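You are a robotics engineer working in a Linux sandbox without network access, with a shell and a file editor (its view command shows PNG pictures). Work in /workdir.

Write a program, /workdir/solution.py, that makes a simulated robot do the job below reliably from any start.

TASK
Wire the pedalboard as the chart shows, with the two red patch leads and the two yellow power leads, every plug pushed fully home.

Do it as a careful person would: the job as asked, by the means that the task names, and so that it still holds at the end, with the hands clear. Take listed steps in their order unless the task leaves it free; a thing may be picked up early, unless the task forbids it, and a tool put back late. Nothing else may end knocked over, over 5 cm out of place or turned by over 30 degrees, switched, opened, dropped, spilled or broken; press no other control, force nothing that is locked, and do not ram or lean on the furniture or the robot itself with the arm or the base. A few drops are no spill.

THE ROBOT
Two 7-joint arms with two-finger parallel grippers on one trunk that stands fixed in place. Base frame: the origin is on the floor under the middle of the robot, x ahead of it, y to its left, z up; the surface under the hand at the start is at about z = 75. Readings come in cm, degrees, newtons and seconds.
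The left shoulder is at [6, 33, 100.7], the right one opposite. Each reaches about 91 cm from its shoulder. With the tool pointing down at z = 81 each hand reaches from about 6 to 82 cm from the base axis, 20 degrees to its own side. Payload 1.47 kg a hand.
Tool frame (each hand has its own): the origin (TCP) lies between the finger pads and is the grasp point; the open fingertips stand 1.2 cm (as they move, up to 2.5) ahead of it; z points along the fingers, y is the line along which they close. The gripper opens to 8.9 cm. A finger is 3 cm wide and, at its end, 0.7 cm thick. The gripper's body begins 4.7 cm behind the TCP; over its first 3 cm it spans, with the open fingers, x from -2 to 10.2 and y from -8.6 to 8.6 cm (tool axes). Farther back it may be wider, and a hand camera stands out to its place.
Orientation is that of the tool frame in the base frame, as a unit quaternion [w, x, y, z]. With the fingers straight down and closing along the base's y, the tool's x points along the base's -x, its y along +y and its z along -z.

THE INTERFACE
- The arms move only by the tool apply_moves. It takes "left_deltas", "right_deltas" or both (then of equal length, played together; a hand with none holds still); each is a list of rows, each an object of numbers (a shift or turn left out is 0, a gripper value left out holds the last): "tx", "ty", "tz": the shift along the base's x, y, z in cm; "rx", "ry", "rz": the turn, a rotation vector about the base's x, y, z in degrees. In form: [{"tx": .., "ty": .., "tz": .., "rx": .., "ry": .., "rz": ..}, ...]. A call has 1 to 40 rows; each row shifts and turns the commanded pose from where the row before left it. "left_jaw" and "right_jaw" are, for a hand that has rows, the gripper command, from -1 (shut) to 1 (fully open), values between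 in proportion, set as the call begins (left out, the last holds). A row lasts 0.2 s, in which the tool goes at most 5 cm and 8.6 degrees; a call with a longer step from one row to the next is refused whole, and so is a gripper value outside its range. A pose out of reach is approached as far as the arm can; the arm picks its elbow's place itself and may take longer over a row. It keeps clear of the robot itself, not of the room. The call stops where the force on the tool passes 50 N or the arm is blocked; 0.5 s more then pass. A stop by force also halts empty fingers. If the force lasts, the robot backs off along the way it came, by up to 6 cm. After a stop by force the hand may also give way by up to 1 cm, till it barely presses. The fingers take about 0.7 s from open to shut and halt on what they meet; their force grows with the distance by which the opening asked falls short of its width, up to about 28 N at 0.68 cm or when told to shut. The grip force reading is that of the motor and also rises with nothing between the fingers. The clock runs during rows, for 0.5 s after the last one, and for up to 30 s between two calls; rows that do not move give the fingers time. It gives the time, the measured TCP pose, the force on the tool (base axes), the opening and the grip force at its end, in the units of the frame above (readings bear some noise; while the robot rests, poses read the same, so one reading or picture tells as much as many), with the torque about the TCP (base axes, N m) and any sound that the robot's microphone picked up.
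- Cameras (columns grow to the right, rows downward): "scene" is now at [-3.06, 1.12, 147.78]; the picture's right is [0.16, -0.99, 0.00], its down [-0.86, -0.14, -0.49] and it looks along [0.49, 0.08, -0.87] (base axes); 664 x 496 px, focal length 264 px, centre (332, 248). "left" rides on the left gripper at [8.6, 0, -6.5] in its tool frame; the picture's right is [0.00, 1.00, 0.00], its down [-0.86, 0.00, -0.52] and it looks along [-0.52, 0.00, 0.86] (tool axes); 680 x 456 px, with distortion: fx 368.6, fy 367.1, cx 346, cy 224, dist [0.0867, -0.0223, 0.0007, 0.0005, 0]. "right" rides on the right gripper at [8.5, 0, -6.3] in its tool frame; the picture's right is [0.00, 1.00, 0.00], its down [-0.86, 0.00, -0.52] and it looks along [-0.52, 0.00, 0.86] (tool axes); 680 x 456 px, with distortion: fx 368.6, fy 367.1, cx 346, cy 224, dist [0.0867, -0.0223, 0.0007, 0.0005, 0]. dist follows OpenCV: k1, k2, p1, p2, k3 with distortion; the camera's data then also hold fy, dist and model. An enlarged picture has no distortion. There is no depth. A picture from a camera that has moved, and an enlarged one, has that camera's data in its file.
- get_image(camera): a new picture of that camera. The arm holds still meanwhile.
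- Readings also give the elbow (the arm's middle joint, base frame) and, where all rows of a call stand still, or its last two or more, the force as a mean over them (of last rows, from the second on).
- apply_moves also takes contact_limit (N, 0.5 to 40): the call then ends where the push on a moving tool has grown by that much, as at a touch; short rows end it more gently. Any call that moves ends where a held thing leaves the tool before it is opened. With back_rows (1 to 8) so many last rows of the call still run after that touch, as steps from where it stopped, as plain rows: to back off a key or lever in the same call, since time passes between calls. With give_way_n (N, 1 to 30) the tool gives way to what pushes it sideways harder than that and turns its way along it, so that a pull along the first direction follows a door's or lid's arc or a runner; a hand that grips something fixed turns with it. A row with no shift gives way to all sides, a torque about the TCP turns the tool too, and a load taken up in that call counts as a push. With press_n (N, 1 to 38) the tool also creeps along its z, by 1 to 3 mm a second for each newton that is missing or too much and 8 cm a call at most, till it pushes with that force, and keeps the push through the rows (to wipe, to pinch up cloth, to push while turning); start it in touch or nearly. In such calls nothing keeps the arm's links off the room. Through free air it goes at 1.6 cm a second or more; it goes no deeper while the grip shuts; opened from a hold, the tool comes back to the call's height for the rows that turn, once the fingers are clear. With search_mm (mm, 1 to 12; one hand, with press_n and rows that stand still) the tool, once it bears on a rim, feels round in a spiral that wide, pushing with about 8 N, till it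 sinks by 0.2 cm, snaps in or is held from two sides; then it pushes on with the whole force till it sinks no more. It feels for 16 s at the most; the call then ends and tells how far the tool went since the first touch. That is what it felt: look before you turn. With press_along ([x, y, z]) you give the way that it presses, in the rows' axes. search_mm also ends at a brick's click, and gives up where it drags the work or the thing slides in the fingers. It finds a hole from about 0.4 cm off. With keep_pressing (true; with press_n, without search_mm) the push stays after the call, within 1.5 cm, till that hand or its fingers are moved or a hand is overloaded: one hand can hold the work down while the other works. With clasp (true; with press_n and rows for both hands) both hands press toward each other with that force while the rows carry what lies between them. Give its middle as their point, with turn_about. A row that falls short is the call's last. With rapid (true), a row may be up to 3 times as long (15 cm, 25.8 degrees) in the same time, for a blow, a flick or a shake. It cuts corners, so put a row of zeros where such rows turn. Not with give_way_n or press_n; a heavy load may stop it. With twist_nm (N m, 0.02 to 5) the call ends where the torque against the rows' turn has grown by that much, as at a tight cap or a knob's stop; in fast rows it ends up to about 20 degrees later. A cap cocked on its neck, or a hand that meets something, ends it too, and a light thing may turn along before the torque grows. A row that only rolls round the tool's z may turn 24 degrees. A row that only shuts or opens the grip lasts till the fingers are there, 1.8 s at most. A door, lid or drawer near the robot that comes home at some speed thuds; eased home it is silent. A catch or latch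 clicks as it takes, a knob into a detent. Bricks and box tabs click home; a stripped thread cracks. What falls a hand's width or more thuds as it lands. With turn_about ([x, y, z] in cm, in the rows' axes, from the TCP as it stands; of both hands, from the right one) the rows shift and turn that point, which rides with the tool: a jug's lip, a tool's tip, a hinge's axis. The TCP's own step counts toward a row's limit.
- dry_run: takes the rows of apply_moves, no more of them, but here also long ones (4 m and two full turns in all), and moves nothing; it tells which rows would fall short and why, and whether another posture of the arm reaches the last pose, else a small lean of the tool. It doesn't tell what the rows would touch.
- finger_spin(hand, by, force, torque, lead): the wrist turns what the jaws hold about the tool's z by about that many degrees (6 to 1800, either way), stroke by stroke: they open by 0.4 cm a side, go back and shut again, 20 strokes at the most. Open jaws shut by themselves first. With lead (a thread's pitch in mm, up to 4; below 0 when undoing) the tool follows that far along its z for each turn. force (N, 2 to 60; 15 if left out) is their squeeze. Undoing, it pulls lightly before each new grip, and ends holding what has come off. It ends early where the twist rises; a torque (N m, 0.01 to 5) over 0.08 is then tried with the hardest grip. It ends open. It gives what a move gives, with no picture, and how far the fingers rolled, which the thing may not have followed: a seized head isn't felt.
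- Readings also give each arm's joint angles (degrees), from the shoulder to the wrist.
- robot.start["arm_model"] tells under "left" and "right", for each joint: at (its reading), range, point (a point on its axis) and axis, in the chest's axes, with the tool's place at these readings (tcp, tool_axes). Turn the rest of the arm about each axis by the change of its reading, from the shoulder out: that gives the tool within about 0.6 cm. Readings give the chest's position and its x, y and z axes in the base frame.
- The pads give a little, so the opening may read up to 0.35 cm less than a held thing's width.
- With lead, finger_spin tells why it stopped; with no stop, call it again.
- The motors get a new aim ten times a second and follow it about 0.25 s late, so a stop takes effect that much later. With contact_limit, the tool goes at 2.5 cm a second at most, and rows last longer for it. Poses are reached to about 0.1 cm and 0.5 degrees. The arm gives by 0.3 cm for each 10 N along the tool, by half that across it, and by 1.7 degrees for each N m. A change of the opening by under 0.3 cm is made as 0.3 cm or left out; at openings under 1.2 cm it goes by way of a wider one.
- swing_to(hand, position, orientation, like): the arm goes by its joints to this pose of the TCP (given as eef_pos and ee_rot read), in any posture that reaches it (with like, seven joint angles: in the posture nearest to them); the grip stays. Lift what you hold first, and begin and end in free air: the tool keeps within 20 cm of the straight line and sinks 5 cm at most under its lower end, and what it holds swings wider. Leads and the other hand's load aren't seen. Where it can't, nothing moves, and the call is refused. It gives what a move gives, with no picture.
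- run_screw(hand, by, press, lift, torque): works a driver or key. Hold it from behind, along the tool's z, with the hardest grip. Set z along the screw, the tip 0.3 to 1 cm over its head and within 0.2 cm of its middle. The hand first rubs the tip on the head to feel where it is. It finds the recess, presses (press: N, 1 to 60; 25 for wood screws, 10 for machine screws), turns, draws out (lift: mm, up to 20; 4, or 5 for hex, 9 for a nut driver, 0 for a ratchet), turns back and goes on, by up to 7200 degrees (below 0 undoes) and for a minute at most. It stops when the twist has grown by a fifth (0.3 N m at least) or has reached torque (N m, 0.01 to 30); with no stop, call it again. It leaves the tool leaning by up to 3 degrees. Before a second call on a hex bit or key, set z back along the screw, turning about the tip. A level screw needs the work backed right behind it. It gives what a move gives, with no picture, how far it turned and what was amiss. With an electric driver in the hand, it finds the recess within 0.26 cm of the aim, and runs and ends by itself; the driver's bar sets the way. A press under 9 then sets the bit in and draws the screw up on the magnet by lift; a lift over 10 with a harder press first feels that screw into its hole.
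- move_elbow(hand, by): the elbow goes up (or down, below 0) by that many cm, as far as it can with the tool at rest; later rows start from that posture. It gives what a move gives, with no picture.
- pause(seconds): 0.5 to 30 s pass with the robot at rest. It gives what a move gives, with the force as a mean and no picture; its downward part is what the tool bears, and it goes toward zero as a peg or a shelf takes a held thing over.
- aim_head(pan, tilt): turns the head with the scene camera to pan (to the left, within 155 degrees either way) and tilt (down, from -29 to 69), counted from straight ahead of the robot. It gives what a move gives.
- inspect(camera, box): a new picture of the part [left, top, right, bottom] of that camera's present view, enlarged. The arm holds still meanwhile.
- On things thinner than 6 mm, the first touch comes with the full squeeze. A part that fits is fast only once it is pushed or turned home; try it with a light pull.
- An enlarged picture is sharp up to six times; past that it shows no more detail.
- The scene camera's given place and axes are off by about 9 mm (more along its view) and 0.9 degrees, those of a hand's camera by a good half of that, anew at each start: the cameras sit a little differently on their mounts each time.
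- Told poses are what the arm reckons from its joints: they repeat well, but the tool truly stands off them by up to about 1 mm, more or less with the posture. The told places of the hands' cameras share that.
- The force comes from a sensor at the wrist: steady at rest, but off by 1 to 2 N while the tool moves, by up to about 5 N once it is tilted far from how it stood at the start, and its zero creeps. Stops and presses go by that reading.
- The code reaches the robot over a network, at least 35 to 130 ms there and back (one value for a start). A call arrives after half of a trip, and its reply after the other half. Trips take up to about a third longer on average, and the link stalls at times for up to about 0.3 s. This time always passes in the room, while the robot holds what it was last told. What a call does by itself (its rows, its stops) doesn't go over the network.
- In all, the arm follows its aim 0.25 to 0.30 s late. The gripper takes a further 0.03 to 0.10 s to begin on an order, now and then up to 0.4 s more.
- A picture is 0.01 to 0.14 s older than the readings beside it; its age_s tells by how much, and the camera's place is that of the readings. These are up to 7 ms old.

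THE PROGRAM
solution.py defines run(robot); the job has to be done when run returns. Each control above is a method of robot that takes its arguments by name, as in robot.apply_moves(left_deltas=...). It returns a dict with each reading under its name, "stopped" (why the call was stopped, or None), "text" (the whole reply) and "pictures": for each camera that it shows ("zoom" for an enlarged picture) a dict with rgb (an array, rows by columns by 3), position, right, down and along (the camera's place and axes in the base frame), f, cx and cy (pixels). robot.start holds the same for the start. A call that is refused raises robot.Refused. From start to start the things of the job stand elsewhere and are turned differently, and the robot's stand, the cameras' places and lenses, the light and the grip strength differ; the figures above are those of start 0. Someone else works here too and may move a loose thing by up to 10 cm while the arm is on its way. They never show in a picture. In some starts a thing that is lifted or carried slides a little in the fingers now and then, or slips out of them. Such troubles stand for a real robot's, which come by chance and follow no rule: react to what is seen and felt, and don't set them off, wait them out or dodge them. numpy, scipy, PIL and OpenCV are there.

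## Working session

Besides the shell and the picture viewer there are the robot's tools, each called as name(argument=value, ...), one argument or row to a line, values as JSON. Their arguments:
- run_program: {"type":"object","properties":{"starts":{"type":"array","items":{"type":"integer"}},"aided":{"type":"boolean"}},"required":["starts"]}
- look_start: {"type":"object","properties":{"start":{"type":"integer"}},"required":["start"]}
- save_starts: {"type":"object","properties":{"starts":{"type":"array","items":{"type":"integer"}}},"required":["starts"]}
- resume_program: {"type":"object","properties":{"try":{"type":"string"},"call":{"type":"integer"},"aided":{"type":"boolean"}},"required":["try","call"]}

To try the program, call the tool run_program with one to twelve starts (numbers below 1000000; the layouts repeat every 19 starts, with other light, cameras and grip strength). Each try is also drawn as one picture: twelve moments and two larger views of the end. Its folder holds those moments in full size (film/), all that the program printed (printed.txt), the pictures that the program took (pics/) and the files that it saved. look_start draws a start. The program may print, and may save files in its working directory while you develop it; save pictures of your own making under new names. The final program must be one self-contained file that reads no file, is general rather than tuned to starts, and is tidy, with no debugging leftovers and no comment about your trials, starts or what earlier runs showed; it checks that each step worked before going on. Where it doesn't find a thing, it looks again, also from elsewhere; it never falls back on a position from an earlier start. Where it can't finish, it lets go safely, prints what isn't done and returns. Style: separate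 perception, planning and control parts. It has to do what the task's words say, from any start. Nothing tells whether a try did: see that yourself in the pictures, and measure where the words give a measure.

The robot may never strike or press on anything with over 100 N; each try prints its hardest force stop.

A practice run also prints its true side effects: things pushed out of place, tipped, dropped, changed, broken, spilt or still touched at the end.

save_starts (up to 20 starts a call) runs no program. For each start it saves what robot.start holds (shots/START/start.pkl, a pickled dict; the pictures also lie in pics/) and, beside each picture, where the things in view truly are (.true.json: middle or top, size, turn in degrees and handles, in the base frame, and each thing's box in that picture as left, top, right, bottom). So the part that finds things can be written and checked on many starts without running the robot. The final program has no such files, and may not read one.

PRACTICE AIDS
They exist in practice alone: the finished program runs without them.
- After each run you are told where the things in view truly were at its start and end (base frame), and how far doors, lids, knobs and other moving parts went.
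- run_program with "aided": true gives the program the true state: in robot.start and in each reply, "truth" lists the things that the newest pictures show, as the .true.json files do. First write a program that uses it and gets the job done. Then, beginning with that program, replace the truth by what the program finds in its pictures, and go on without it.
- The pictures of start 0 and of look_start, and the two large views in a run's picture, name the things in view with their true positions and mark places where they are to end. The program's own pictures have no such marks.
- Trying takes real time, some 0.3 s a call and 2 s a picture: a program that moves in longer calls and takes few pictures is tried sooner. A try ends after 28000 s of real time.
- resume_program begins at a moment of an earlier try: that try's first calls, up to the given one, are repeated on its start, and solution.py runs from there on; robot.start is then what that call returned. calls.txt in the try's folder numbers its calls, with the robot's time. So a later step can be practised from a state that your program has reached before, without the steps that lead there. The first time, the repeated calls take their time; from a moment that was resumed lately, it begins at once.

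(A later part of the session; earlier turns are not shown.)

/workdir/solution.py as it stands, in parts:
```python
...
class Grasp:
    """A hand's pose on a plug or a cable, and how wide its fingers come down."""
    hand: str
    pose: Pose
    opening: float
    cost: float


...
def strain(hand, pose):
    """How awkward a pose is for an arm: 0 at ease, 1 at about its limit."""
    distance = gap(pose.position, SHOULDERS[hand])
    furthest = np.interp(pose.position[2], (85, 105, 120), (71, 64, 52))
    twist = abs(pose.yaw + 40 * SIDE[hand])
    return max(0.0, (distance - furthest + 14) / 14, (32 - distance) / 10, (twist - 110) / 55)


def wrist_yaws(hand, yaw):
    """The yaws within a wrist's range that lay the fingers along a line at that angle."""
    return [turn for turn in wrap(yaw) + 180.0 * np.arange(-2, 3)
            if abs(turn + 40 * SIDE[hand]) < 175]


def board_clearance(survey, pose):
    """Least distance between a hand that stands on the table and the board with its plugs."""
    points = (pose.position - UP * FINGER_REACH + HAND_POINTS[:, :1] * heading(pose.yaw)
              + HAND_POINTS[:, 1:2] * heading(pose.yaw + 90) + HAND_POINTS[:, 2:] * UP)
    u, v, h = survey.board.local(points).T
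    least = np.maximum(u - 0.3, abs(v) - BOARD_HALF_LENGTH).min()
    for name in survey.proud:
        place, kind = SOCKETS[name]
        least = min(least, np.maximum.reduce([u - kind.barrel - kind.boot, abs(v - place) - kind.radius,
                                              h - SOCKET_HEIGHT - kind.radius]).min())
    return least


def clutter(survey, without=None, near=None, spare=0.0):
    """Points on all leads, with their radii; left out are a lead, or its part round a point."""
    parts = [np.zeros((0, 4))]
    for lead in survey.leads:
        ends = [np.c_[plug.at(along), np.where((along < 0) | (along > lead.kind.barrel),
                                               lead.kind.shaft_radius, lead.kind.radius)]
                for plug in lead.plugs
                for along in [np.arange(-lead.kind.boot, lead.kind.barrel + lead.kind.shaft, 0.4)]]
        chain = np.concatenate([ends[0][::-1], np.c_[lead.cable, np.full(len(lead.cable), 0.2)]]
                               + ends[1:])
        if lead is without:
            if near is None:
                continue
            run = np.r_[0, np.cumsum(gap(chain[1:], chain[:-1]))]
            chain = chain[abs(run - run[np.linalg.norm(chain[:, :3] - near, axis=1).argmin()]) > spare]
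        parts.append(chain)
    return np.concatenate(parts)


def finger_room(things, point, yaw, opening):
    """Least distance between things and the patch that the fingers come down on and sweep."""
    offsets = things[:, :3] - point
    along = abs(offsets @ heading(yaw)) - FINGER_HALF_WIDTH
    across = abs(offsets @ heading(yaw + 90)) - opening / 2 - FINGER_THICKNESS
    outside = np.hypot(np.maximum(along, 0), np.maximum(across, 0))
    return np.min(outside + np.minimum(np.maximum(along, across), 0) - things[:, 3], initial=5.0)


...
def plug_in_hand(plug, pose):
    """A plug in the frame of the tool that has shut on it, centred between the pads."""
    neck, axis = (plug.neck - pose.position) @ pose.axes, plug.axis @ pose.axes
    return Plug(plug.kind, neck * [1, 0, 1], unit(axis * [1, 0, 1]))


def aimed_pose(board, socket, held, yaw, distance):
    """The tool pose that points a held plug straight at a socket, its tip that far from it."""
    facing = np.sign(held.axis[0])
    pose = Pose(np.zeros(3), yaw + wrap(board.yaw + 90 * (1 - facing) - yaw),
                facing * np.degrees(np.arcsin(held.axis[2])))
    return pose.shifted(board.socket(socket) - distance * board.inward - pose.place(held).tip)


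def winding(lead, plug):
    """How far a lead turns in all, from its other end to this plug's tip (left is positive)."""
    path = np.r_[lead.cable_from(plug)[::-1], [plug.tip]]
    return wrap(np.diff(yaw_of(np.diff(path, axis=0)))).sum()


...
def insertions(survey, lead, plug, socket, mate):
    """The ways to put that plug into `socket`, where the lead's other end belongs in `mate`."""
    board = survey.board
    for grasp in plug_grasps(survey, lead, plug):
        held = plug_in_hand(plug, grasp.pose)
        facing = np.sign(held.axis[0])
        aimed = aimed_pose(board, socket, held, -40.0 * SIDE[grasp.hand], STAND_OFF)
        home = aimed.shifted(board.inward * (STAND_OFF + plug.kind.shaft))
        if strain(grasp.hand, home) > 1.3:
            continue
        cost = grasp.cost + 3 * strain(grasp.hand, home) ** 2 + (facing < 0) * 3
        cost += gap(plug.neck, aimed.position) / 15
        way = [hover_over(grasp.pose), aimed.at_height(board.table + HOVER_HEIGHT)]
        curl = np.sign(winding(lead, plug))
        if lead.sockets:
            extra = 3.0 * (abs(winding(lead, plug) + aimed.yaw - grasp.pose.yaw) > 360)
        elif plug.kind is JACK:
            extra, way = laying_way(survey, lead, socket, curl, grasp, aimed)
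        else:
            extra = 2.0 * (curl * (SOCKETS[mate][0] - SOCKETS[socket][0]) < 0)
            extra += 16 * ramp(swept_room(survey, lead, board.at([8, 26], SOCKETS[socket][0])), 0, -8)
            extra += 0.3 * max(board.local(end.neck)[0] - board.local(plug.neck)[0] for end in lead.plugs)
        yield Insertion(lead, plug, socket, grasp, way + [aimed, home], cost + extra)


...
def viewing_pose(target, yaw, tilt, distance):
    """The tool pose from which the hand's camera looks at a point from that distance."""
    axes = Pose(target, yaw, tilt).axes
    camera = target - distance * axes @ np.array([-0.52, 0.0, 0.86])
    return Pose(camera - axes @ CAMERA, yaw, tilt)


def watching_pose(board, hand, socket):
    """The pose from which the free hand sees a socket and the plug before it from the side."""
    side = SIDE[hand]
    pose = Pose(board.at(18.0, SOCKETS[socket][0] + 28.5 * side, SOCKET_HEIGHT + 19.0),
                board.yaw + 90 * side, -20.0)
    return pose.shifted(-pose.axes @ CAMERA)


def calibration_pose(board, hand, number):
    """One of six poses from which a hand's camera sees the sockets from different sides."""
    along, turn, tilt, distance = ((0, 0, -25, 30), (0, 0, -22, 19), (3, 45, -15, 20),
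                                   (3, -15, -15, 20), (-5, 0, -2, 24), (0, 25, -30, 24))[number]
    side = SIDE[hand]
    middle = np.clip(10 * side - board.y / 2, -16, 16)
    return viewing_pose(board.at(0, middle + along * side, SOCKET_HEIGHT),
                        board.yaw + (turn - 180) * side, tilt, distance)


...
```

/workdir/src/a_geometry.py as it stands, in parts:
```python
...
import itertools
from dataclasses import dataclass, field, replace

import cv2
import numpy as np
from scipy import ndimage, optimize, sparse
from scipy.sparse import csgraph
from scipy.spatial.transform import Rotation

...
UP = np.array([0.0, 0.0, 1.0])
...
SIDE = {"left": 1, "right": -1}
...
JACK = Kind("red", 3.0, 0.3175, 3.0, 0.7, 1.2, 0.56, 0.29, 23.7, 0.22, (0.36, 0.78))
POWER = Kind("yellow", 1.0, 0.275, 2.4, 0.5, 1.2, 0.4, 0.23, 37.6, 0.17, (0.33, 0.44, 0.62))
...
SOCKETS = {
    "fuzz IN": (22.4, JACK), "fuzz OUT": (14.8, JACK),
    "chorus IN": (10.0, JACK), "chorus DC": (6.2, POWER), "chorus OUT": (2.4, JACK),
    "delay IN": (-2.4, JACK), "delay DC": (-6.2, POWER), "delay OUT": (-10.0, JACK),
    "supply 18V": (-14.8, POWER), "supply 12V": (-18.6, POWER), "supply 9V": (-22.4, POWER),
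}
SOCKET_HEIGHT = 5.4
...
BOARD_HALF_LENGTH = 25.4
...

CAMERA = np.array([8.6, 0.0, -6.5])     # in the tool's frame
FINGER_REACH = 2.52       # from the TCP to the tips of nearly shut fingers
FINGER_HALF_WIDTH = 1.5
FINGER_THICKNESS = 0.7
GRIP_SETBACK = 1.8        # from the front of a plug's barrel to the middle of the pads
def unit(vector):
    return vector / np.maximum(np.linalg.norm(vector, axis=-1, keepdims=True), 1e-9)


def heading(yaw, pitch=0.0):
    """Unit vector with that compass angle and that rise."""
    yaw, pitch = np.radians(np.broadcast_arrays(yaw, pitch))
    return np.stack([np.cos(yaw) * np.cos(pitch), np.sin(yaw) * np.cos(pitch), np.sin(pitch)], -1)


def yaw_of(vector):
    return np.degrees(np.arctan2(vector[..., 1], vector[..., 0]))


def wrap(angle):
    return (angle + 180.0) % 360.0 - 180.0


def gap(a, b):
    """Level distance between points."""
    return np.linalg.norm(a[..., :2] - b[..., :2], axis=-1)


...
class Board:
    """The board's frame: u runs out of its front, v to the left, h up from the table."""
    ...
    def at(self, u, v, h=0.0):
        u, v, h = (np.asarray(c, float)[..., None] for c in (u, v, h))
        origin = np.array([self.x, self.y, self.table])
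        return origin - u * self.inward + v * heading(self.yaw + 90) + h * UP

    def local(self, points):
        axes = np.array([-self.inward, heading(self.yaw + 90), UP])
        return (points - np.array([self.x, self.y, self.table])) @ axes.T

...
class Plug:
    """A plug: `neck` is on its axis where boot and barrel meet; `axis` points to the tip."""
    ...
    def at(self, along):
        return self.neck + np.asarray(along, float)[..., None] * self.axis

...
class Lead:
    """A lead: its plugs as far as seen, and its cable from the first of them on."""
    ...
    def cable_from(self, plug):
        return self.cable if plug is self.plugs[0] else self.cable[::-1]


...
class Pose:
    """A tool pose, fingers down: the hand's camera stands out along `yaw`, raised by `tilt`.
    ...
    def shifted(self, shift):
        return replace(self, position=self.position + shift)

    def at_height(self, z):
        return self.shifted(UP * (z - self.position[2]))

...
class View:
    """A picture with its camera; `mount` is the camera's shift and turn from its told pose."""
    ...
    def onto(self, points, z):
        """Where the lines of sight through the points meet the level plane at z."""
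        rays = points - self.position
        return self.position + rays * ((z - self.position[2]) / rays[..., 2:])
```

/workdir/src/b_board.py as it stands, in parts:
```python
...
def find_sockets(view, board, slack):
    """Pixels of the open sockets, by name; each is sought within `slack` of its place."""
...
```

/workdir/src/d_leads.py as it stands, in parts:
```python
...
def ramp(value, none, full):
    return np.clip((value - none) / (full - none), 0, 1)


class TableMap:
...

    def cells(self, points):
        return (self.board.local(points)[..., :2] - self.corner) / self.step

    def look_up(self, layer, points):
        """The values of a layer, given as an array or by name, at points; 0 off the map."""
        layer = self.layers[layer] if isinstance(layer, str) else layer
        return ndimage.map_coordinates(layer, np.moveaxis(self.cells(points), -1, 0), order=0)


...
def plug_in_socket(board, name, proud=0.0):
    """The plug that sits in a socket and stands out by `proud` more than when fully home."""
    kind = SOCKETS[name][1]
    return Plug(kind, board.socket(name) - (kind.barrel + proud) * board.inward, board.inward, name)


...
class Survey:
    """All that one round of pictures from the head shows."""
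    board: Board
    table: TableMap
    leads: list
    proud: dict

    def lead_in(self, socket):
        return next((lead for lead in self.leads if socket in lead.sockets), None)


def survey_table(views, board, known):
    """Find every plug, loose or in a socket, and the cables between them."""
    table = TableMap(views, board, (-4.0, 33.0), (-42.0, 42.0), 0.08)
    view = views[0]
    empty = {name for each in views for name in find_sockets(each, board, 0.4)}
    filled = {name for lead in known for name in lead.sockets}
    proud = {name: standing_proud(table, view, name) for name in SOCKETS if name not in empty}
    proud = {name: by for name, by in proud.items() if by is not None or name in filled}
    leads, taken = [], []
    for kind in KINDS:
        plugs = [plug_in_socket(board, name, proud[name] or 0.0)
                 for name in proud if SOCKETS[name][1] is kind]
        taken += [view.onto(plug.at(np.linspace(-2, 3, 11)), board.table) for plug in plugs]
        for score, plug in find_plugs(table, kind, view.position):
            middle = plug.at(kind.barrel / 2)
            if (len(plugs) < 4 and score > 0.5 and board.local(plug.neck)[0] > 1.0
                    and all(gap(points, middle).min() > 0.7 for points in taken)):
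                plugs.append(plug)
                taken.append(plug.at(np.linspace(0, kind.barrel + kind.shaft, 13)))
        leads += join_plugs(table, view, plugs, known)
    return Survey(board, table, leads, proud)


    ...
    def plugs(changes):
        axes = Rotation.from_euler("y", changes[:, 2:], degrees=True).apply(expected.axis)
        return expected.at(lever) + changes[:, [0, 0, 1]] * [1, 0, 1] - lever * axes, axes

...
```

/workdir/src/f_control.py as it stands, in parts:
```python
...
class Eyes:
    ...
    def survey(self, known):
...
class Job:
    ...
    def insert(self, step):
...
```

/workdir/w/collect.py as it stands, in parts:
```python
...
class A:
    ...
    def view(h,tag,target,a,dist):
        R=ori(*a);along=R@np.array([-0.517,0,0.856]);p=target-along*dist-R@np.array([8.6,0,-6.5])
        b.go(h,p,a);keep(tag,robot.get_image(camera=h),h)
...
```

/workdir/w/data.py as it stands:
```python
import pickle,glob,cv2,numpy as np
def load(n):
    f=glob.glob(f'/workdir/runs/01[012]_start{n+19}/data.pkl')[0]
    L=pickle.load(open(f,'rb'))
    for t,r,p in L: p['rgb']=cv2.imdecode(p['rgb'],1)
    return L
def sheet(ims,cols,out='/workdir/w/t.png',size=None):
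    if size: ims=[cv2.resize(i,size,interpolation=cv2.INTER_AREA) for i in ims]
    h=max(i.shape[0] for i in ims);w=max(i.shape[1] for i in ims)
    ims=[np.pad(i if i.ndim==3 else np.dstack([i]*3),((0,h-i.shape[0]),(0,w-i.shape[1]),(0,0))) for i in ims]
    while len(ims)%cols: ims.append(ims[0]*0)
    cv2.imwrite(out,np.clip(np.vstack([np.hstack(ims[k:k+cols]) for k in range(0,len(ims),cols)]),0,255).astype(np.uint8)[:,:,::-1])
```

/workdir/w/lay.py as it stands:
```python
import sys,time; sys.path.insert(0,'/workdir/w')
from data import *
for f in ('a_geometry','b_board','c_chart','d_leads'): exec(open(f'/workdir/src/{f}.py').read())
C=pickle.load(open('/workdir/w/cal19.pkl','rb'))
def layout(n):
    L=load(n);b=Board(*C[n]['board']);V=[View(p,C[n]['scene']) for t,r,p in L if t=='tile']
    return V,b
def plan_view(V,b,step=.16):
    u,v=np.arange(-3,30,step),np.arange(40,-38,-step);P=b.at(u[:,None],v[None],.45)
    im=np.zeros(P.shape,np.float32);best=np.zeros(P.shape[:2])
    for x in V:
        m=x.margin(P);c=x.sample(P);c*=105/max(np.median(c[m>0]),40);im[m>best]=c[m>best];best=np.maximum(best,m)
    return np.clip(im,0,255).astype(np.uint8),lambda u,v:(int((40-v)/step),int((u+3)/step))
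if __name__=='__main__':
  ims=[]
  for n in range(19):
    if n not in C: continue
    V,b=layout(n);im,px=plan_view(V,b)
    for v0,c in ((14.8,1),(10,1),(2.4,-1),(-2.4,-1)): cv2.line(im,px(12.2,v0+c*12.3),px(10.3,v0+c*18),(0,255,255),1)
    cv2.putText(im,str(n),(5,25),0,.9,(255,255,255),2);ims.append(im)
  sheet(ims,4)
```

View /workdir/w/t.png

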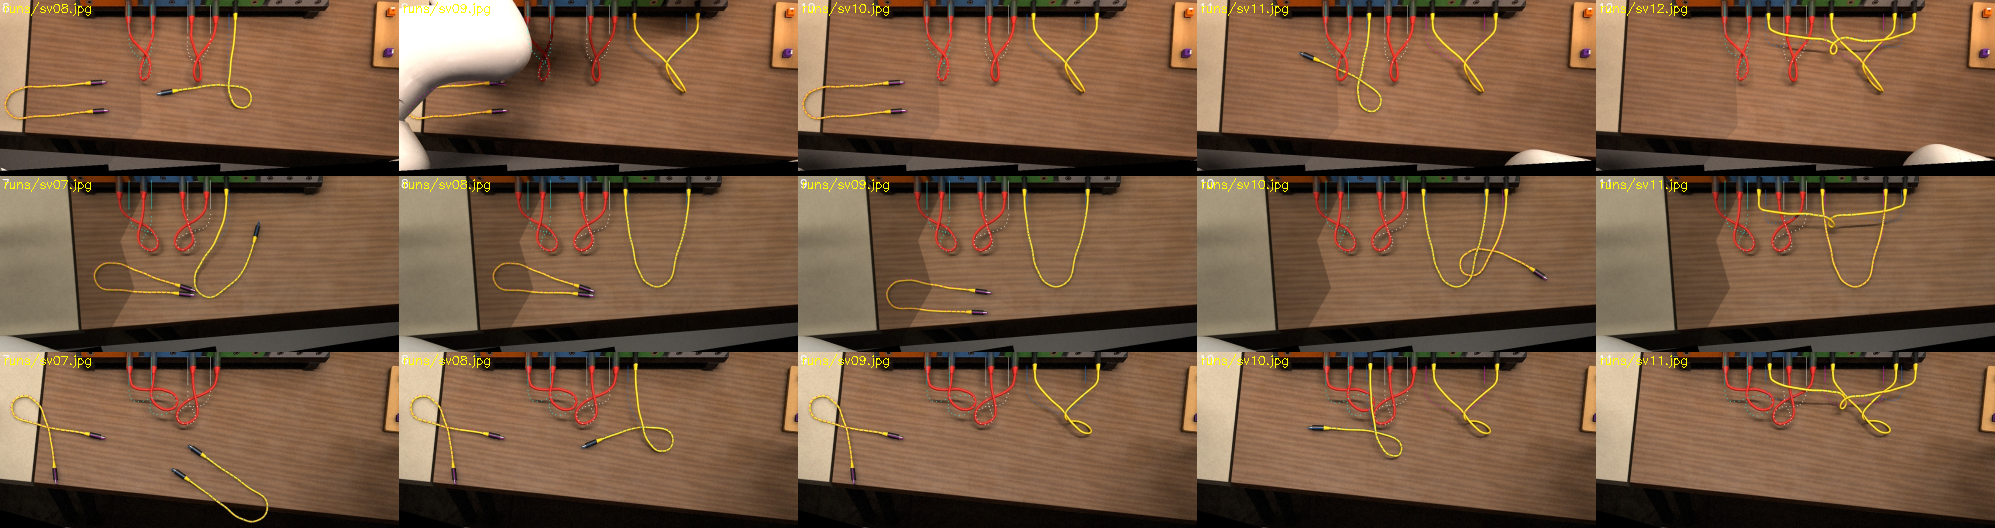

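```bash
cd /workdir && cp -r src w/src_old && cat > src/e_plan.py <<'E'
# ======================================================================================
# Planning: which plug next, with which hand, and by which way
# ======================================================================================

SHOULDERS = {hand: np.array([6.0, 33.0 * SIDE[hand], 100.7]) for hand in HANDS}
EASY_YAW = {hand: -40.0 * SIDE[hand] for hand in HANDS}      # the middle of a wrist's range
PARKED = {hand: Pose(np.array([30.0, 48.0 * SIDE[hand], 108.0]), -70.0 * SIDE[hand])
          for hand in HANDS}
HOVER_HEIGHT = 13.5       # of the TCP: the fingertips pass over the knobs
LOW_TIPS = 0.1            # height of the fingertips in a grasp on the table
HIGH_TIPS = 0.45          # the same where they have to shut above a cable
STAND_OFF = 3.0           # between a plug's tip and its socket before it goes in
LAYING_HEIGHT = {JACK: 32.5, POWER: 38.0}    # of the TCP, with the lead hanging from it
HANG_BACK = 9.0           # how far behind the TCP the lead's other plug then hangs

# Points on the hand, with the fingers nearly shut: toward the camera, across, above the tips.
HAND_POINTS = np.array(
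    [(x, side * y, h)
     for h, depth, y in ((0, 1.5, 2.1), (3, 1.6, 3.3), (5, 2.0, 4.3), (7.2, 2.0, 4.7))
     for x in (-depth, 0, depth) for side in (-1, -0.5, 0, 0.5, 1)]
    + [(x, y, 7.4) for x in (4, 6, 8, 10.3) for y in (-2.6, 0, 2.6)])


@dataclass
class Grasp:
    """A hand's pose on a plug or a cable, and how wide its fingers come down."""
    hand: str
    pose: Pose
    opening: float
    cost: float


@dataclass
class Step:
    """Take a lead by a plug (without one, by its cable) and carry it along `way`.

    The way ends before `socket`, or on the table where no socket is named; without a way the plug
    is only pushed on in its socket. `spot` is where the lead's other plug is let down meanwhile.
    """
    lead: Lead
    plug: Plug
    grasp: Grasp
    way: list
    cost: float
    socket: str = None
    spot: np.ndarray = None


def hover_pose(board, pose):
    return pose.at_height(board.table + HOVER_HEIGHT)


def grasp_pose(point, yaw, tips):
    """The pose with the fingers round a point and their tips at the level `tips`."""
    return Pose(np.r_[point[:2], tips + FINGER_REACH], yaw)


def grip_point(plug):
    return plug.at(plug.kind.barrel - GRIP_SETBACK)


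def strain(hand, pose):
    """How awkward a pose is for an arm: 0 at ease, 1 at about its limit."""
    distance = gap(pose.position, SHOULDERS[hand])
    furthest = np.interp(pose.position[2], (85, 105, 120), (71, 64, 52))
    twist = abs(pose.yaw - EASY_YAW[hand])
    return max(0.0, (distance - furthest + 14) / 14, (32 - distance) / 10, (twist - 110) / 55)


def wrist_yaws(hand, yaw):
    """The yaws within a wrist's range that lay the fingers along a line at that angle."""
    return [turn for turn in wrap(yaw) + 180.0 * np.arange(-2, 3)
            if abs(turn - EASY_YAW[hand]) < 175]


def board_clearance(survey, pose):
    """Least distance between a hand that stands on the table and the board with its plugs."""
    points = (pose.position - UP * FINGER_REACH + HAND_POINTS[:, :1] * heading(pose.yaw)
              + HAND_POINTS[:, 1:2] * heading(pose.yaw + 90) + HAND_POINTS[:, 2:] * UP)
    u, v, h = survey.board.local(points).T
    least = np.maximum(u - 0.3, abs(v) - BOARD_HALF_LENGTH).min()
    for name in survey.proud:
        place, kind = SOCKETS[name]
        outside = [u - kind.barrel - kind.boot, abs(v - place) - kind.radius,
                   h - SOCKET_HEIGHT - kind.radius]
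        least = min(least, np.max(outside, axis=0).min())
    return least


def lead_chain(lead):
    """Points along a whole lead, from tip to tip, with their radii."""
    kind = lead.kind
    along = np.arange(-kind.boot, kind.barrel + kind.shaft, 0.4)
    radii = np.where((along < 0) | (along > kind.barrel), kind.shaft_radius, kind.radius)
    ends = [np.c_[plug.at(along), radii] for plug in lead.plugs]
    cable = np.c_[lead.cable, np.full(len(lead.cable), 0.2)]
    return np.concatenate([end[::-1] for end in ends[:1]] + [cable] + ends[1:])


def clutter(survey, without=None, near=None, spare=0.0):
    """Points on all leads, with their radii; left out are a lead, or its part round a point.

    The height of a cable in the air isn't seen, so it counts twice along the line of sight.
    """
    parts, table = [np.zeros((0, 4))], survey.board.table
    for lead in survey.leads:
        chain = lead_chain(lead)
        if lead is without:
            if near is None:
                continue
            run = np.r_[0, np.cumsum(gap(chain[1:], chain[:-1]))]
            nearest = np.linalg.norm(chain[:, :3] - near, axis=1).argmin()
            chain = chain[abs(run - run[nearest]) > spare]
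        aloft = chain[(chain[:, 2] > table + 0.4) & (chain[:, 3] < 0.25)]
        higher = np.minimum(aloft[:, 2:3] + 3, table + SOCKET_HEIGHT)
        parts += [chain, np.c_[survey.view.onto(aloft[:, :3], higher), aloft[:, 3]]]
    return np.concatenate(parts)


def finger_room(things, point, yaw, opening, tips):
    """Least distance between things and the patch that the fingers come down on and sweep."""
    things = things[things[:, 2] + things[:, 3] > tips]
    offsets = things[:, :3] - point
    along = abs(offsets @ heading(yaw)) - FINGER_HALF_WIDTH
    across = abs(offsets @ heading(yaw + 90)) - opening / 2 - FINGER_THICKNESS
    outside = np.hypot(np.maximum(along, 0), np.maximum(across, 0))
    return np.min(outside + np.minimum(np.maximum(along, across), 0) - things[:, 3], initial=5.0)


def table_grasps(survey, things, point, yaw, radius):
    """The ways to put the fingers round something that lies on the table along `yaw`."""
    fits = []
    for height, play in itertools.product((LOW_TIPS, HIGH_TIPS), (1.4, 0.8)):
        tips, opening = survey.board.table + height, 2 * radius + play
        room = finger_room(things, point, yaw, opening, tips)
        if room > 0.05 and height < radius - 0.07:
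            cost = 3 * ramp(room, 1.0, 0.0) + 2 * (height > LOW_TIPS) + (play < 1)
            fits.append((cost, tips, opening))
    if not fits:
        return []
    cost, tips, opening = min(fits)
    grasps = []
    for hand in HANDS:
        for turn in wrist_yaws(hand, yaw):
            pose = grasp_pose(point, turn, tips)
            margin = board_clearance(survey, pose)
            if margin > 0.4 and strain(hand, pose) < 1.3:
                effort = 2 * ramp(margin, 1.5, 0.4) + 3 * strain(hand, pose) ** 2
                grasps.append(Grasp(hand, pose, opening, cost + effort))
    return grasps


def plug_grasps(survey, lead, plug):
    """The ways to take a plug by its barrel, on the table or in its socket."""
    kind, point, yaw = plug.kind, grip_point(plug), yaw_of(plug.axis)
    things = clutter(survey, lead, point, kind.shaft + GRIP_SETBACK + 0.5)
    if not plug.socket:
        return table_grasps(survey, things, point, yaw, kind.radius)
    tips, opening = point[2] - kind.radius - 0.2, 2 * kind.radius + 1.0
    cost = 6 * ramp(finger_room(things, point, yaw, opening, tips), 0.3, -0.5)
    poses = [(hand, grasp_pose(point, turn, tips))
             for hand in HANDS for turn in wrist_yaws(hand, yaw)]
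    return [Grasp(hand, pose, opening, cost + 3 * strain(hand, pose) ** 2)
            for hand, pose in poses if strain(hand, pose) < 1.3]


def plug_in_hand(plug, pose):
    """A plug in the frame of the tool that has shut on it, centred between the pads."""
    neck, axis = (plug.neck - pose.position) @ pose.axes, plug.axis @ pose.axes
    return Plug(plug.kind, neck * [1, 0, 1], unit(axis * [1, 0, 1]))


def aimed_pose(board, socket, held, yaw, distance):
    """The tool pose that points a held plug straight at a socket, its tip that far from it."""
    facing = np.sign(held.axis[0])
    pose = Pose(np.zeros(3), yaw + wrap(board.yaw + 90 * (1 - facing) - yaw),
                facing * np.degrees(np.arcsin(held.axis[2])))
    return pose.shifted(board.socket(socket) - distance * board.inward - pose.place(held).tip)


def winding(lead, plug):
    """How far a lead turns in all, from its other end to this plug's tip (left is positive)."""
    path = np.r_[lead.cable_from(plug)[::-1], [plug.tip]]
    return wrap(np.diff(yaw_of(np.diff(path, axis=0)))).sum()


def span(link):
    return abs(SOCKETS[link[0]][0] - SOCKETS[link[1]][0])


def open_ground(survey, things):
    """Places before the board, and the cost of having a plug at each: 0 in the clear."""
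    u, v = (grid.ravel() for grid in np.mgrid[10:25.0, -26:26.0])
    places = survey.board.at(u, v)
    room = np.min(gap(places[:, None], things), axis=1, initial=9.0)
    brink = survey.table.look_up(survey.table.inland, places)
    return places, (8 * ramp(room, 5.0, 1.5) + ramp(room, 9.0, 5.0) + 8 * ramp(brink, 5.0, 2.0)
                    + ramp(u, 13, 9))


def landings(survey, lead, socket, curl):
    """Spots, with their costs, to let a lead's free plug down on while the other goes to `socket`.

    `curl` is the side to which the springy cable bends away from the socket. A short lead swings
    its free plug back to a place of its own; a long one leaves it where it was let down.
    """
    board, things, place = survey.board, clutter(survey, lead), SOCKETS[socket][0]
    if lead.kind is JACK:
        low, high = (finger_room(things, board.at(11.8, place + 13.6 * curl), board.yaw + 70 * curl,
                                 2.4, board.table + tips) for tips in (LOW_TIPS, HIGH_TIPS))
        cost = 2 * ramp(low, 1.0, -0.5) + 10 * ramp(high, 1.5, -0.5)
        return [(board.at(12.0, place + 19 * curl), cost)]
    places, costs = open_ground(survey, things)
    u, v, _ = board.local(places).T
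    distance = gap(places, plug_in_socket(board, socket).tail)
    costs = costs + 20 * ramp(curl * (v - place), 15, 5) + 20 * ramp(distance, 29, 36)
    costs += 0.1 * abs(distance - 24)
    best = [np.where(band, costs, np.inf).argmin() for band in (u < 16, u >= 16)]
    return [(places[index], costs[index]) for index in best]


def insertions(survey, lead, plug, socket, mate):
    """The ways to put that plug into `socket`, where the lead's other end belongs in `mate`."""
    board, kind, turning = survey.board, lead.kind, winding(lead, plug)
    finishing = bool(lead.sockets) and not plug.socket
    layings = []
    for curl in () if finishing else (1, -1):
        crossed = curl * (SOCKETS[mate][0] - SOCKETS[socket][0]) < 0
        extra = crossed * span((socket, mate)) / 5 + 12 * ramp(curl * turning, 0, -120)
        layings += [(spot, cost + extra) for spot, cost in landings(survey, lead, socket, curl)]
    for grasp in plug_grasps(survey, lead, plug):
        hand, held = grasp.hand, plug_in_hand(plug, grasp.pose)
        aimed = aimed_pose(board, socket, held, EASY_YAW[hand], STAND_OFF)
        effort = strain(hand, aimed.shifted(board.inward * (STAND_OFF + kind.shaft)))
        if effort > 1.3:
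            continue
        cost = (grasp.cost + 3 * effort ** 2 + 3 * (held.axis[0] < 0)
                + gap(plug.neck, aimed.position) / 15)
        if finishing:
            way = [hover_pose(board, grasp.pose), hover_pose(board, aimed), aimed]
            twisted = abs(turning + aimed.yaw - grasp.pose.yaw) > 360
            yield Step(lead, plug, grasp, way, cost + 3 * twisted, socket)
        start = grasp.pose.shifted(-board.inward * (STAND_OFF + kind.shaft) * bool(plug.socket))
        for spot, extra in layings:
            top = replace(aimed, position=spot + HANG_BACK * board.inward + LAYING_HEIGHT[kind] * UP)
            way = [start.at_height(board.table + 24), top, top.shifted(-4 * UP),
                   aimed.shifted(3 * UP), aimed]
            yield Step(lead, plug, grasp, way, cost + extra + 3 * strain(hand, top) ** 2,
                       socket, spot)


def shifts(survey, lead, reserved):
    """The ways to draw a loose lead to where a plug of it lies clear, also of `reserved` points."""
    board, others = survey.board, clutter(survey, lead)[:, :3]

    def best_moves(places, costs, origin):
        moves = (places - origin) * [1, 1, 0]
        length = np.linalg.norm(moves, axis=1)
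        return moves, costs + 0.25 * length + 20 * ramp(length, 4, 2)

    def steps(plug, grasps, moves, costs, rise, drop):
        for grasp in grasps:
            end = grasp.pose.shifted(moves[costs.argmin()])
            if board_clearance(survey, end) > 1:
                way = [grasp.pose.shifted(rise * UP), end.shifted(rise * UP), end.shifted(drop * UP)]
                yield Step(lead, plug, grasp, way,
                           costs.min() + grasp.cost + 3 * strain(grasp.hand, end) ** 2)

    for plug in lead.plugs:
        behind = clutter(survey, lead, grip_point(plug), lead.kind.cable / 2)[:, :3]
        moves, costs = best_moves(*open_ground(survey, np.r_[behind, reserved]), grip_point(plug))
        costs += 0.15 * np.maximum(-moves @ plug.axis, 0)
        yield from steps(plug, plug_grasps(survey, lead, plug), moves, costs, 7.0, 0.15)
    ground = open_ground(survey, np.r_[others, reserved])
    for index in range(4, len(lead.cable) - 4, 2):
        point, yaw = lead.cable[index], yaw_of(lead.cable[index - 2] - lead.cable[index + 2])
        if survey.table.look_up(survey.table.inland, point[None])[0] < 0.5:
            continue
        grasps = table_grasps(survey, clutter(survey, lead, point, 2.4), point, yaw, 0.25)
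        for origin in [grip_point(plug) for plug in lead.plugs] or [point] if grasps else []:
            moves, costs = best_moves(*ground, origin)
            u, v, _ = board.local(point + moves).T
            track = point + moves[:, None] * np.linspace(0.3, 1, 4)[:, None]
            room = np.min(gap(track[:, :, None], others[::3]), axis=(1, 2), initial=9.0)
            costs += (2 + 10 * ramp(unit(moves) @ unit(point - origin), 0.9, 0.4)
                      + 4 * ramp(room, 3.0, 1.0) + 20 * ramp(u, 8, 5) + 20 * ramp(abs(v), 31, 35)
                      + 8 * ramp(survey.table.look_up(survey.table.inland, point + moves), 2, 0))
            yield from steps(None, grasps, moves, costs, 1.5, 0.6)


def open_links(survey, links):
    """The links that no lead makes yet."""
    return [link for link in links if not any(set(lead.sockets) == set(link) for lead in survey.leads)]


def wait_cost(link, todo):
    """Short links come first, so that the long leads come to lie on top."""
    return 12.0 * sum(span(other) < span(link) - 1 for other in todo)


def haul_cost(survey, lead, link, todo):
    """What it costs in carrying to give that link to this lead rather than to the other one."""
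    def haul(lead, link):
        return gap(lead.cable.mean(0), sum(map(survey.board.socket, link)) / 2) ** 2 / 100

    costs = [haul(lead, link) + haul(other, second) - haul(lead, second) - haul(other, link)
             for other in survey.leads if other is not lead and other.kind is lead.kind
             for second in todo if second != link and SOCKETS[second[0]][1] is lead.kind]
    return np.clip(max(costs, default=0.0), 0, 8)


def plugging_steps(survey, todo):
    """Steps that finish a lead, begin one, or lay a begun one out anew, each with an extra cost."""
    begun = any(len(lead.sockets) == 1 for lead in survey.leads)
    for lead, link in itertools.product(survey.leads, todo):
        if (SOCKETS[link[0]][1] is not lead.kind or len(lead.sockets) == 2
                or any(name in survey.proud and name not in lead.sockets for name in link)):
            continue
        choice = wait_cost(link, todo) + haul_cost(survey, lead, link, todo)
        for plug, (socket, mate) in itertools.product(lead.plugs, (link, link[::-1])):
            if lead.sockets and not plug.socket and mate not in lead.sockets:
                continue
            extra = choice + 9 if plug.socket else 0 if lead.sockets else choice + 25 * begun
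            yield from ((step, extra) for step in insertions(survey, lead, plug, socket, mate))


def clearing_steps(survey, todo):
    """Steps that shift a loose lead which can't be taken, will be buried, or may be in the way."""
    board = survey.board
    begun = any(len(lead.sockets) == 1 for lead in survey.leads)
    middles = [(SOCKETS[a][0] + SOCKETS[b][0]) / 2 for a, b in todo if SOCKETS[a][1] is JACK]
    loops = np.reshape([board.at(u, middle + v) for middle in middles
                        for u in range(4, 16) for v in range(-4, 5)], (-1, 3))
    for lead in survey.leads:
        waits = [wait_cost(link, todo) for link in todo if SOCKETS[link[0]][1] is lead.kind]
        if lead.sockets or not waits:
            continue
        waiting = lead.kind is POWER and len(loops) > 0
        if waiting and all(gap(loops, grip_point(plug)).min() < 2.5 for plug in lead.plugs):
            extra = -6 + 18 * begun
        elif not any(plug_grasps(survey, lead, plug) for plug in lead.plugs):
            extra = 4 + min(waits) + 12 * begun
        elif any(board.local(plug.neck)[0] < 17 for plug in lead.plugs):
            extra = 16
        else:
            continue
        reserved = np.r_[loops, board.at(13.0, np.arange(-18, 28.0))] if waiting else loops[:0]
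        yield from ((step, extra) for step in shifts(survey, lead, reserved))


def repeat_cost(step, old):
    """What a step costs on top for being like one that has been taken and has led back here."""
    same_place = gap(step.grasp.pose.position, old.grasp.pose.position) < 1.5
    same_grasp = step.grasp.hand == old.grasp.hand and abs(step.grasp.pose.yaw - old.grasp.pose.yaw) < 30
    same_laying = (step.spot is not None and old.spot is not None and step.socket == old.socket
                   and gap(step.spot, old.spot) < 4 and bool(step.plug.socket))
    return 2 * same_place * (1 + same_grasp) + 4 * same_laying + 2 * (not step.socket and not old.socket)


def next_steps(survey, links, unseated, taken):
    """All steps that may help now, best first; `unseated` are sockets whose plugs aren't home."""
    todo = open_links(survey, links)
    options = [(Step(lead, plug, grasp, [], grasp.cost, plug.socket), -20)
               for lead in survey.leads for plug in lead.plugs if plug.socket in unseated
               for grasp in plug_grasps(survey, lead, plug)]
    options += [*plugging_steps(survey, todo), *clearing_steps(survey, todo)]
    steps = [replace(step, cost=step.cost + extra + sum(repeat_cost(step, old) for old in taken))
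             for step, extra in options]
    return sorted(steps, key=lambda step: step.cost)


def viewing_pose(target, yaw, tilt, distance):
    """The tool pose from which the hand's camera looks at a point from that distance."""
    axes = Pose(target, yaw, tilt).axes
    return Pose(target - axes @ (distance * CAMERA_AXES[2] + CAMERA), yaw, tilt)


def watching_pose(board, hand, socket):
    """The pose from which the free hand sees a socket and the plug before it from the side."""
    side = SIDE[hand]
    pose = Pose(board.at(18.0, SOCKETS[socket][0] + 28.5 * side, SOCKET_HEIGHT + 19.0),
                board.yaw + 90 * side, -20.0)
    return pose.shifted(-pose.axes @ CAMERA)


def calibration_pose(board, hand, number):
    """One of six poses from which a hand's camera sees the sockets from different sides."""
    along, turn, tilt, distance = ((0, 0, -25, 30), (0, 0, -22, 19), (3, 45, -15, 20),
                                   (3, -15, -15, 20), (-5, 0, -2, 24), (0, 25, -30, 24))[number]
    side = SIDE[hand]
    middle = np.clip(10 * side - board.y / 2, -16, 16)
    return viewing_pose(board.at(0, middle + along * side, SOCKET_HEIGHT),
                        board.yaw + (turn - 180) * side, tilt, distance)


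E
python3 - <<'E'
import re
p='/workdir/src/a_geometry.py'; s=open(p).read()
s=s.replace('''CAMERA = np.array([8.6, 0.0, -6.5])     # in the tool's frame
''','''# A hand's camera in the tool's frame: its place, and its picture's right, down and along.
CAMERA = np.array([8.6, 0.0, -6.5])
CAMERA_AXES = np.array([[0.0, 1.0, 0.0], [-0.855, 0.0, -0.519], [-0.519, 0.0, 0.855]])
''')
open(p,'w').write(s)
p='/workdir/src/d_leads.py'; s=open(p).read()
s=s.replace('''    def cells(self, points):''','''    @cached_property
    def inland(self):
        """For each cell, how far it lies from the table's front edge."""
        off = (self.layers["top"] < 0.5) & (self.board.local(self.points)[..., 0] > 12)
        off[-1] = True
        return ndimage.distance_transform_edt(~off) * self.step

    def cells(self, points):''')
s=s.replace('''    """All that one round of pictures from the head shows."""
    board: Board
    table: TableMap
    leads: list
    proud: dict

    def lead_in(self, socket):
        return next((lead for lead in self.leads if socket in lead.sockets), None)
''','''    """All that one round of pictures shows; `proud` has an entry for each socket with a plug."""
    board: Board
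    view: View
    table: TableMap
    leads: list
    proud: dict
''')
s=s.replace("return Survey(board, table, leads, proud)","return Survey(board, view, table, leads, proud)")
open(p,'w').write(s)
p='/workdir/src/a_geometry.py'; s=open(p).read()
s=s.replace("from dataclasses import dataclass, field, replace\n","from dataclasses import dataclass, replace\nfrom functools import cached_property\n").replace("from scipy import ndimage, optimize, sparse\nfrom scipy.sparse import csgraph\n","from scipy import ndimage, optimize\n")
open(p,'w').write(s)
E
cat > w/p2.py <<'E'
import sys,time; sys.path.insert(0,'/workdir/w')
from lay import *
exec(open('/workdir/src/e_plan.py').read())
np.set_printoptions(precision=1,suppress=True,linewidth=200)
LINKS=[('fuzz OUT','chorus IN'),('chorus OUT','delay IN'),('chorus DC','supply 9V'),('delay DC','supply 12V')]
def pl(b,p): return p.socket or "(%.0f,%.0f,%d)" % (*b.local(p.neck)[:2], wrap(yaw_of(p.axis) - b.yaw))
def uv(b,p): return "(%.0f,%.0f)"%tuple(b.local(p)[:2])
def show(b,st):
    g=st.grasp;w=(pl(b,st.plug) if st.plug else 'cable'+uv(b,g.pose.position))+('^' if 2.8<g.pose.position[2]-b.table<4 else '')
    to=st.socket or uv(b,st.way[-1].position)
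    return f"{st.lead.kind.colour[0]}{w}>{to}{' @'+uv(b,st.spot) if st.spot is not None else ''} {g.hand[0]}{g.pose.yaw:.0f} c{st.cost:.1f}"
def loads(f):
    d=pickle.load(open(f,'rb'))
    for p in d['pics']: p['rgb']=cv2.imdecode(p['rgb'],1)
    b=Board(*d['board']);K={'red':JACK,'yellow':POWER}
    known=[Lead(K[l[0][0]],[Plug(K[c],n,a,s) for c,n,a,s in l],None) for l in d['known'] if l]
    return [View(p,d['mount']) for p in d['pics']],b,known,d
def distinct(b,steps,n):
    out=[];seen=set()
    for x in steps:
        k=show(b,x).rsplit(' ',2)[0]
        if k not in seen: seen.add(k);out.append(show(b,x))
        if len(out)==n: break
    return ' | '.join(out)
if __name__=='__main__':
  for f in sys.argv[1:] or range(19):
    if str(f).isdigit(): V,b=layout(int(f));known=[]
    else: V,b,known,d=loads(f)
    t0=time.time();s=survey_table(V,b,known);t1=time.time()
    st=next_steps(s,LINKS,[],[])
    print(str(f)[-20:],'%.1f %.1f'%(t1-t0,time.time()-t1),distinct(b,st,3))
E
python3 w/p2.py
```

```text
0 1.7 2.3 r(11,-5,74)>chorus OUT @(12,-17) r78 c0.6 | r(11,-5,74)>delay IN @(12,-21) r78 c1.3 | r(10,14,-92)>fuzz OUT @(12,34) l-89 c2.8
1 1.6 1.8 y(10,-2,-96)>(20,2) r82 c-2.0 | ycable(15,8)>(25,16) l-50 c0.6 | ycable(16,9)>(25,17) l-50 c0.7
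2 1.6 1.4 r(11,7,-104)>chorus IN @(12,29) l-103 c0.3 | r(10,-14,106)>chorus OUT @(12,-17) r108 c1.1 | r(11,7,-104)>fuzz OUT @(12,34) l-103 c1.5
3 1.6 2.2 y(11,3,73)>(20,-6) l-106 c-0.0 | r(9,15,-103)>chorus IN @(12,29) l-102 c0.3 | ycable(13,-4)>(23,-13) l-118 c0.8
4 1.8 1.8 y(11,4,89)>(20,-3) l-94 c-1.0 | r(12,15,-83)>chorus IN @(12,29) l-87 c0.4 | r(12,15,-83)>fuzz OUT @(12,34) l-87 c1.3
5 1.6 1.2 r(13,14,-83)>chorus IN @(12,29) l-84 c0.4 | r(7,15,-83)>fuzz OUT @(12,-4) r-84 c0.5 | r(13,14,-83)>fuzz OUT @(12,34) l-84 c1.3
6 1.8 1.2 r(9,-19,108)>chorus OUT @(12,-17) r109 c1.4 | r(10,7,-96)>fuzz OUT @(12,34) l-96 c1.5 | r(9,-19,108)>delay IN @(12,-21) r109 c2.1
7 1.7 2.1 r(6,12,-100)>fuzz OUT @(12,-4) l-105 c0.4 | r(10,-12,104)>delay IN @(12,-21) r100 c1.6 | r(12,13,-99)^>chorus IN @(12,29) l-104 c2.4
8 1.8 2.0 r(11,-20,91)>chorus OUT @(12,-17) r92 c2.0 | r(11,-20,91)>delay IN @(12,-21) r92 c2.2 | r(9,17,-98)>chorus IN @(12,29) l-97 c2.6
9 1.9 1.8 r(9,15,-98)>chorus IN @(12,29) l-99 c0.5 | r(9,15,-98)>fuzz OUT @(12,34) l-99 c1.2 | r(9,-3,95)>delay IN @(12,-21) r95 c3.9
10 1.7 1.8 y(14,4,-119)>(21,4) l-116 c-3.6 | y(9,2,-118)>(21,4) l-115 c-2.1 | ycable(13,7)>(24,15) l-109 c1.9
11 1.7 1.7 r(12,-4,76)>chorus OUT @(12,-17) r82 c0.5 | r(12,-4,76)>delay IN @(12,-21) r82 c1.3 | r(11,13,-100)>fuzz OUT @(12,34) l-94 c1.3
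12 1.8 1.5 y(14,4,87)>(20,5) l-91 c-2.8 | y(8,3,88)>(20,5) l-90 c-1.3 | ycable(15,-2)>(20,-13) l-97 c0.5
13 1.8 2.2 y(14,3,106)>(22,3) r108 c-3.5 | y(8,4,105)>(21,6) r107 c-2.1 | ycable(17,-7)>(23,-14) r56 c-0.1
14 1.8 1.5 r(8,17,-107)^>fuzz OUT @(12,34) l-107 c3.9 | r(8,17,-107)^>chorus IN @(12,29) l-107 c4.4 | r(9,-9,89)>chorus OUT @(12,-17) r90 c6.9
15 1.7 2.1 y(20,-16,89)>(20,-11) l-88 c17.6 | y(20,12,-75)>(20,7) l-73 c18.0 | r(10,11,-76)>(13,3) l-74 c18.3
16 1.7 1.3 y(17,-4,87)>(22,-3) l-94 c-4.3 | y(11,-5,87)>(22,4) r86 c-2.1 | ycable(18,-10)>(21,-14) r71 c-1.4
17 1.6 0.9 r(11,16,-87)>chorus IN @(12,29) l-90 c0.4 | r(11,-6,90)>chorus OUT @(12,-17) r88 c0.6 | r(11,16,-87)>fuzz OUT @(12,34) l-90 c1.2
18 1.6 1.9 r(9,-5,117)>chorus OUT @(12,-17) r120 c0.5 | r(9,15,-108)>fuzz OUT @(12,34) l-106 c1.0 | r(9,15,-108)>chorus IN @(12,29) l-106 c1.1
```

```bash
cd /workdir && python3 - <<'E'
import sys; sys.path.insert(0,'/workdir/w')
from p2 import *
for n in (15,9,14):
    V,b=layout(n);s=survey_table(V,b,[]);print(n,s.proud,[l.kind.colour[0]+':'+'-'.join(pl(b,p) for p in l.plugs) for l in s.leads], len({k for v in V for k in find_sockets(v,b,.4)}))
    for l in s.leads: print('   ',[(round(winding(l,p)),len(plug_grasps(s,l,p))) for p in l.plugs])
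    print(distinct(b,[x for x in next_steps(s,LINKS,[],[]) if x.socket],6))
E
```

```text
15 {'delay OUT': np.float64(3.140000000000004)} ['r:delay OUT-(9,-11,105)', 'r:(10,11,-76)-(4,13,-74)', 'y:(20,-16,89)-(14,-16,89)', 'y:(20,12,-75)-(15,13,-75)'] 0
    [(82, 4), (-181, 0)]
    [(174, 4), (-193, 0)]
    [(-178, 4), (185, 4)]
    [(174, 4), (-194, 4)]
rdelay OUT>chorus OUT @(12,21) l3 c21.3 | rdelay OUT>fuzz OUT @(12,34) l3 c24.8 | r(10,11,-76)>chorus IN @(12,29) l-74 c25.2 | rdelay OUT>chorus IN @(12,29) l3 c25.5 | r(10,11,-76)>fuzz OUT @(12,34) l-74 c26.2 | rdelay OUT>delay IN @(12,17) l3 c26.7
9 {} ['r:(3,-2,94)-(9,-3,95)', 'r:(9,15,-98)-(3,15,-94)', 'y:(16,-14,112)-(10,-12,112)', 'y:(20,16,-65)-(15,19,-65)'] 11
    [(182, 0), (-177, 4)]
    [(174, 4), (-191, 0)]
    [(-168, 4), (193, 4)]
    [(178, 4), (-196, 4)]
r(9,15,-98)>chorus IN @(12,29) l-99 c0.5 | r(9,15,-98)>fuzz OUT @(12,34) l-99 c1.2 | r(9,-3,95)>delay IN @(12,-21) r95 c3.9 | r(9,15,-98)>delay IN @(12,17) l-99 c10.1 | r(9,-3,95)>chorus IN @(12,-9) r95 c11.3 | r(9,-3,95)>fuzz OUT @(12,-4) r95 c12.1
14 {} ['r:(9,-9,89)-(3,-9,88)', 'r:(2,15,-107)-(8,17,-107)', 'y:(19,9,-108)-(13,7,-108)', 'y:(13,-17,107)-(8,-16,104)'] 11
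    [(-176, 4), (183, 0)]
    [(-183, 0), (177, 2)]
    [(165, 4), (-191, 4)]
    [(-170, 4), (191, 0)]
r(8,17,-107)^>fuzz OUT @(12,34) l-107 c3.9 | r(8,17,-107)^>chorus IN @(12,29) l-107 c4.4 | r(9,-9,89)>chorus OUT @(12,-17) r90 c6.9 | r(9,-9,89)>fuzz OUT @(12,-4) l90 c11.6 | r(9,-9,89)>chorus IN @(12,-9) l90 c13.0 | r(8,17,-107)^>chorus OUT @(12,21) l-107 c14.2
```

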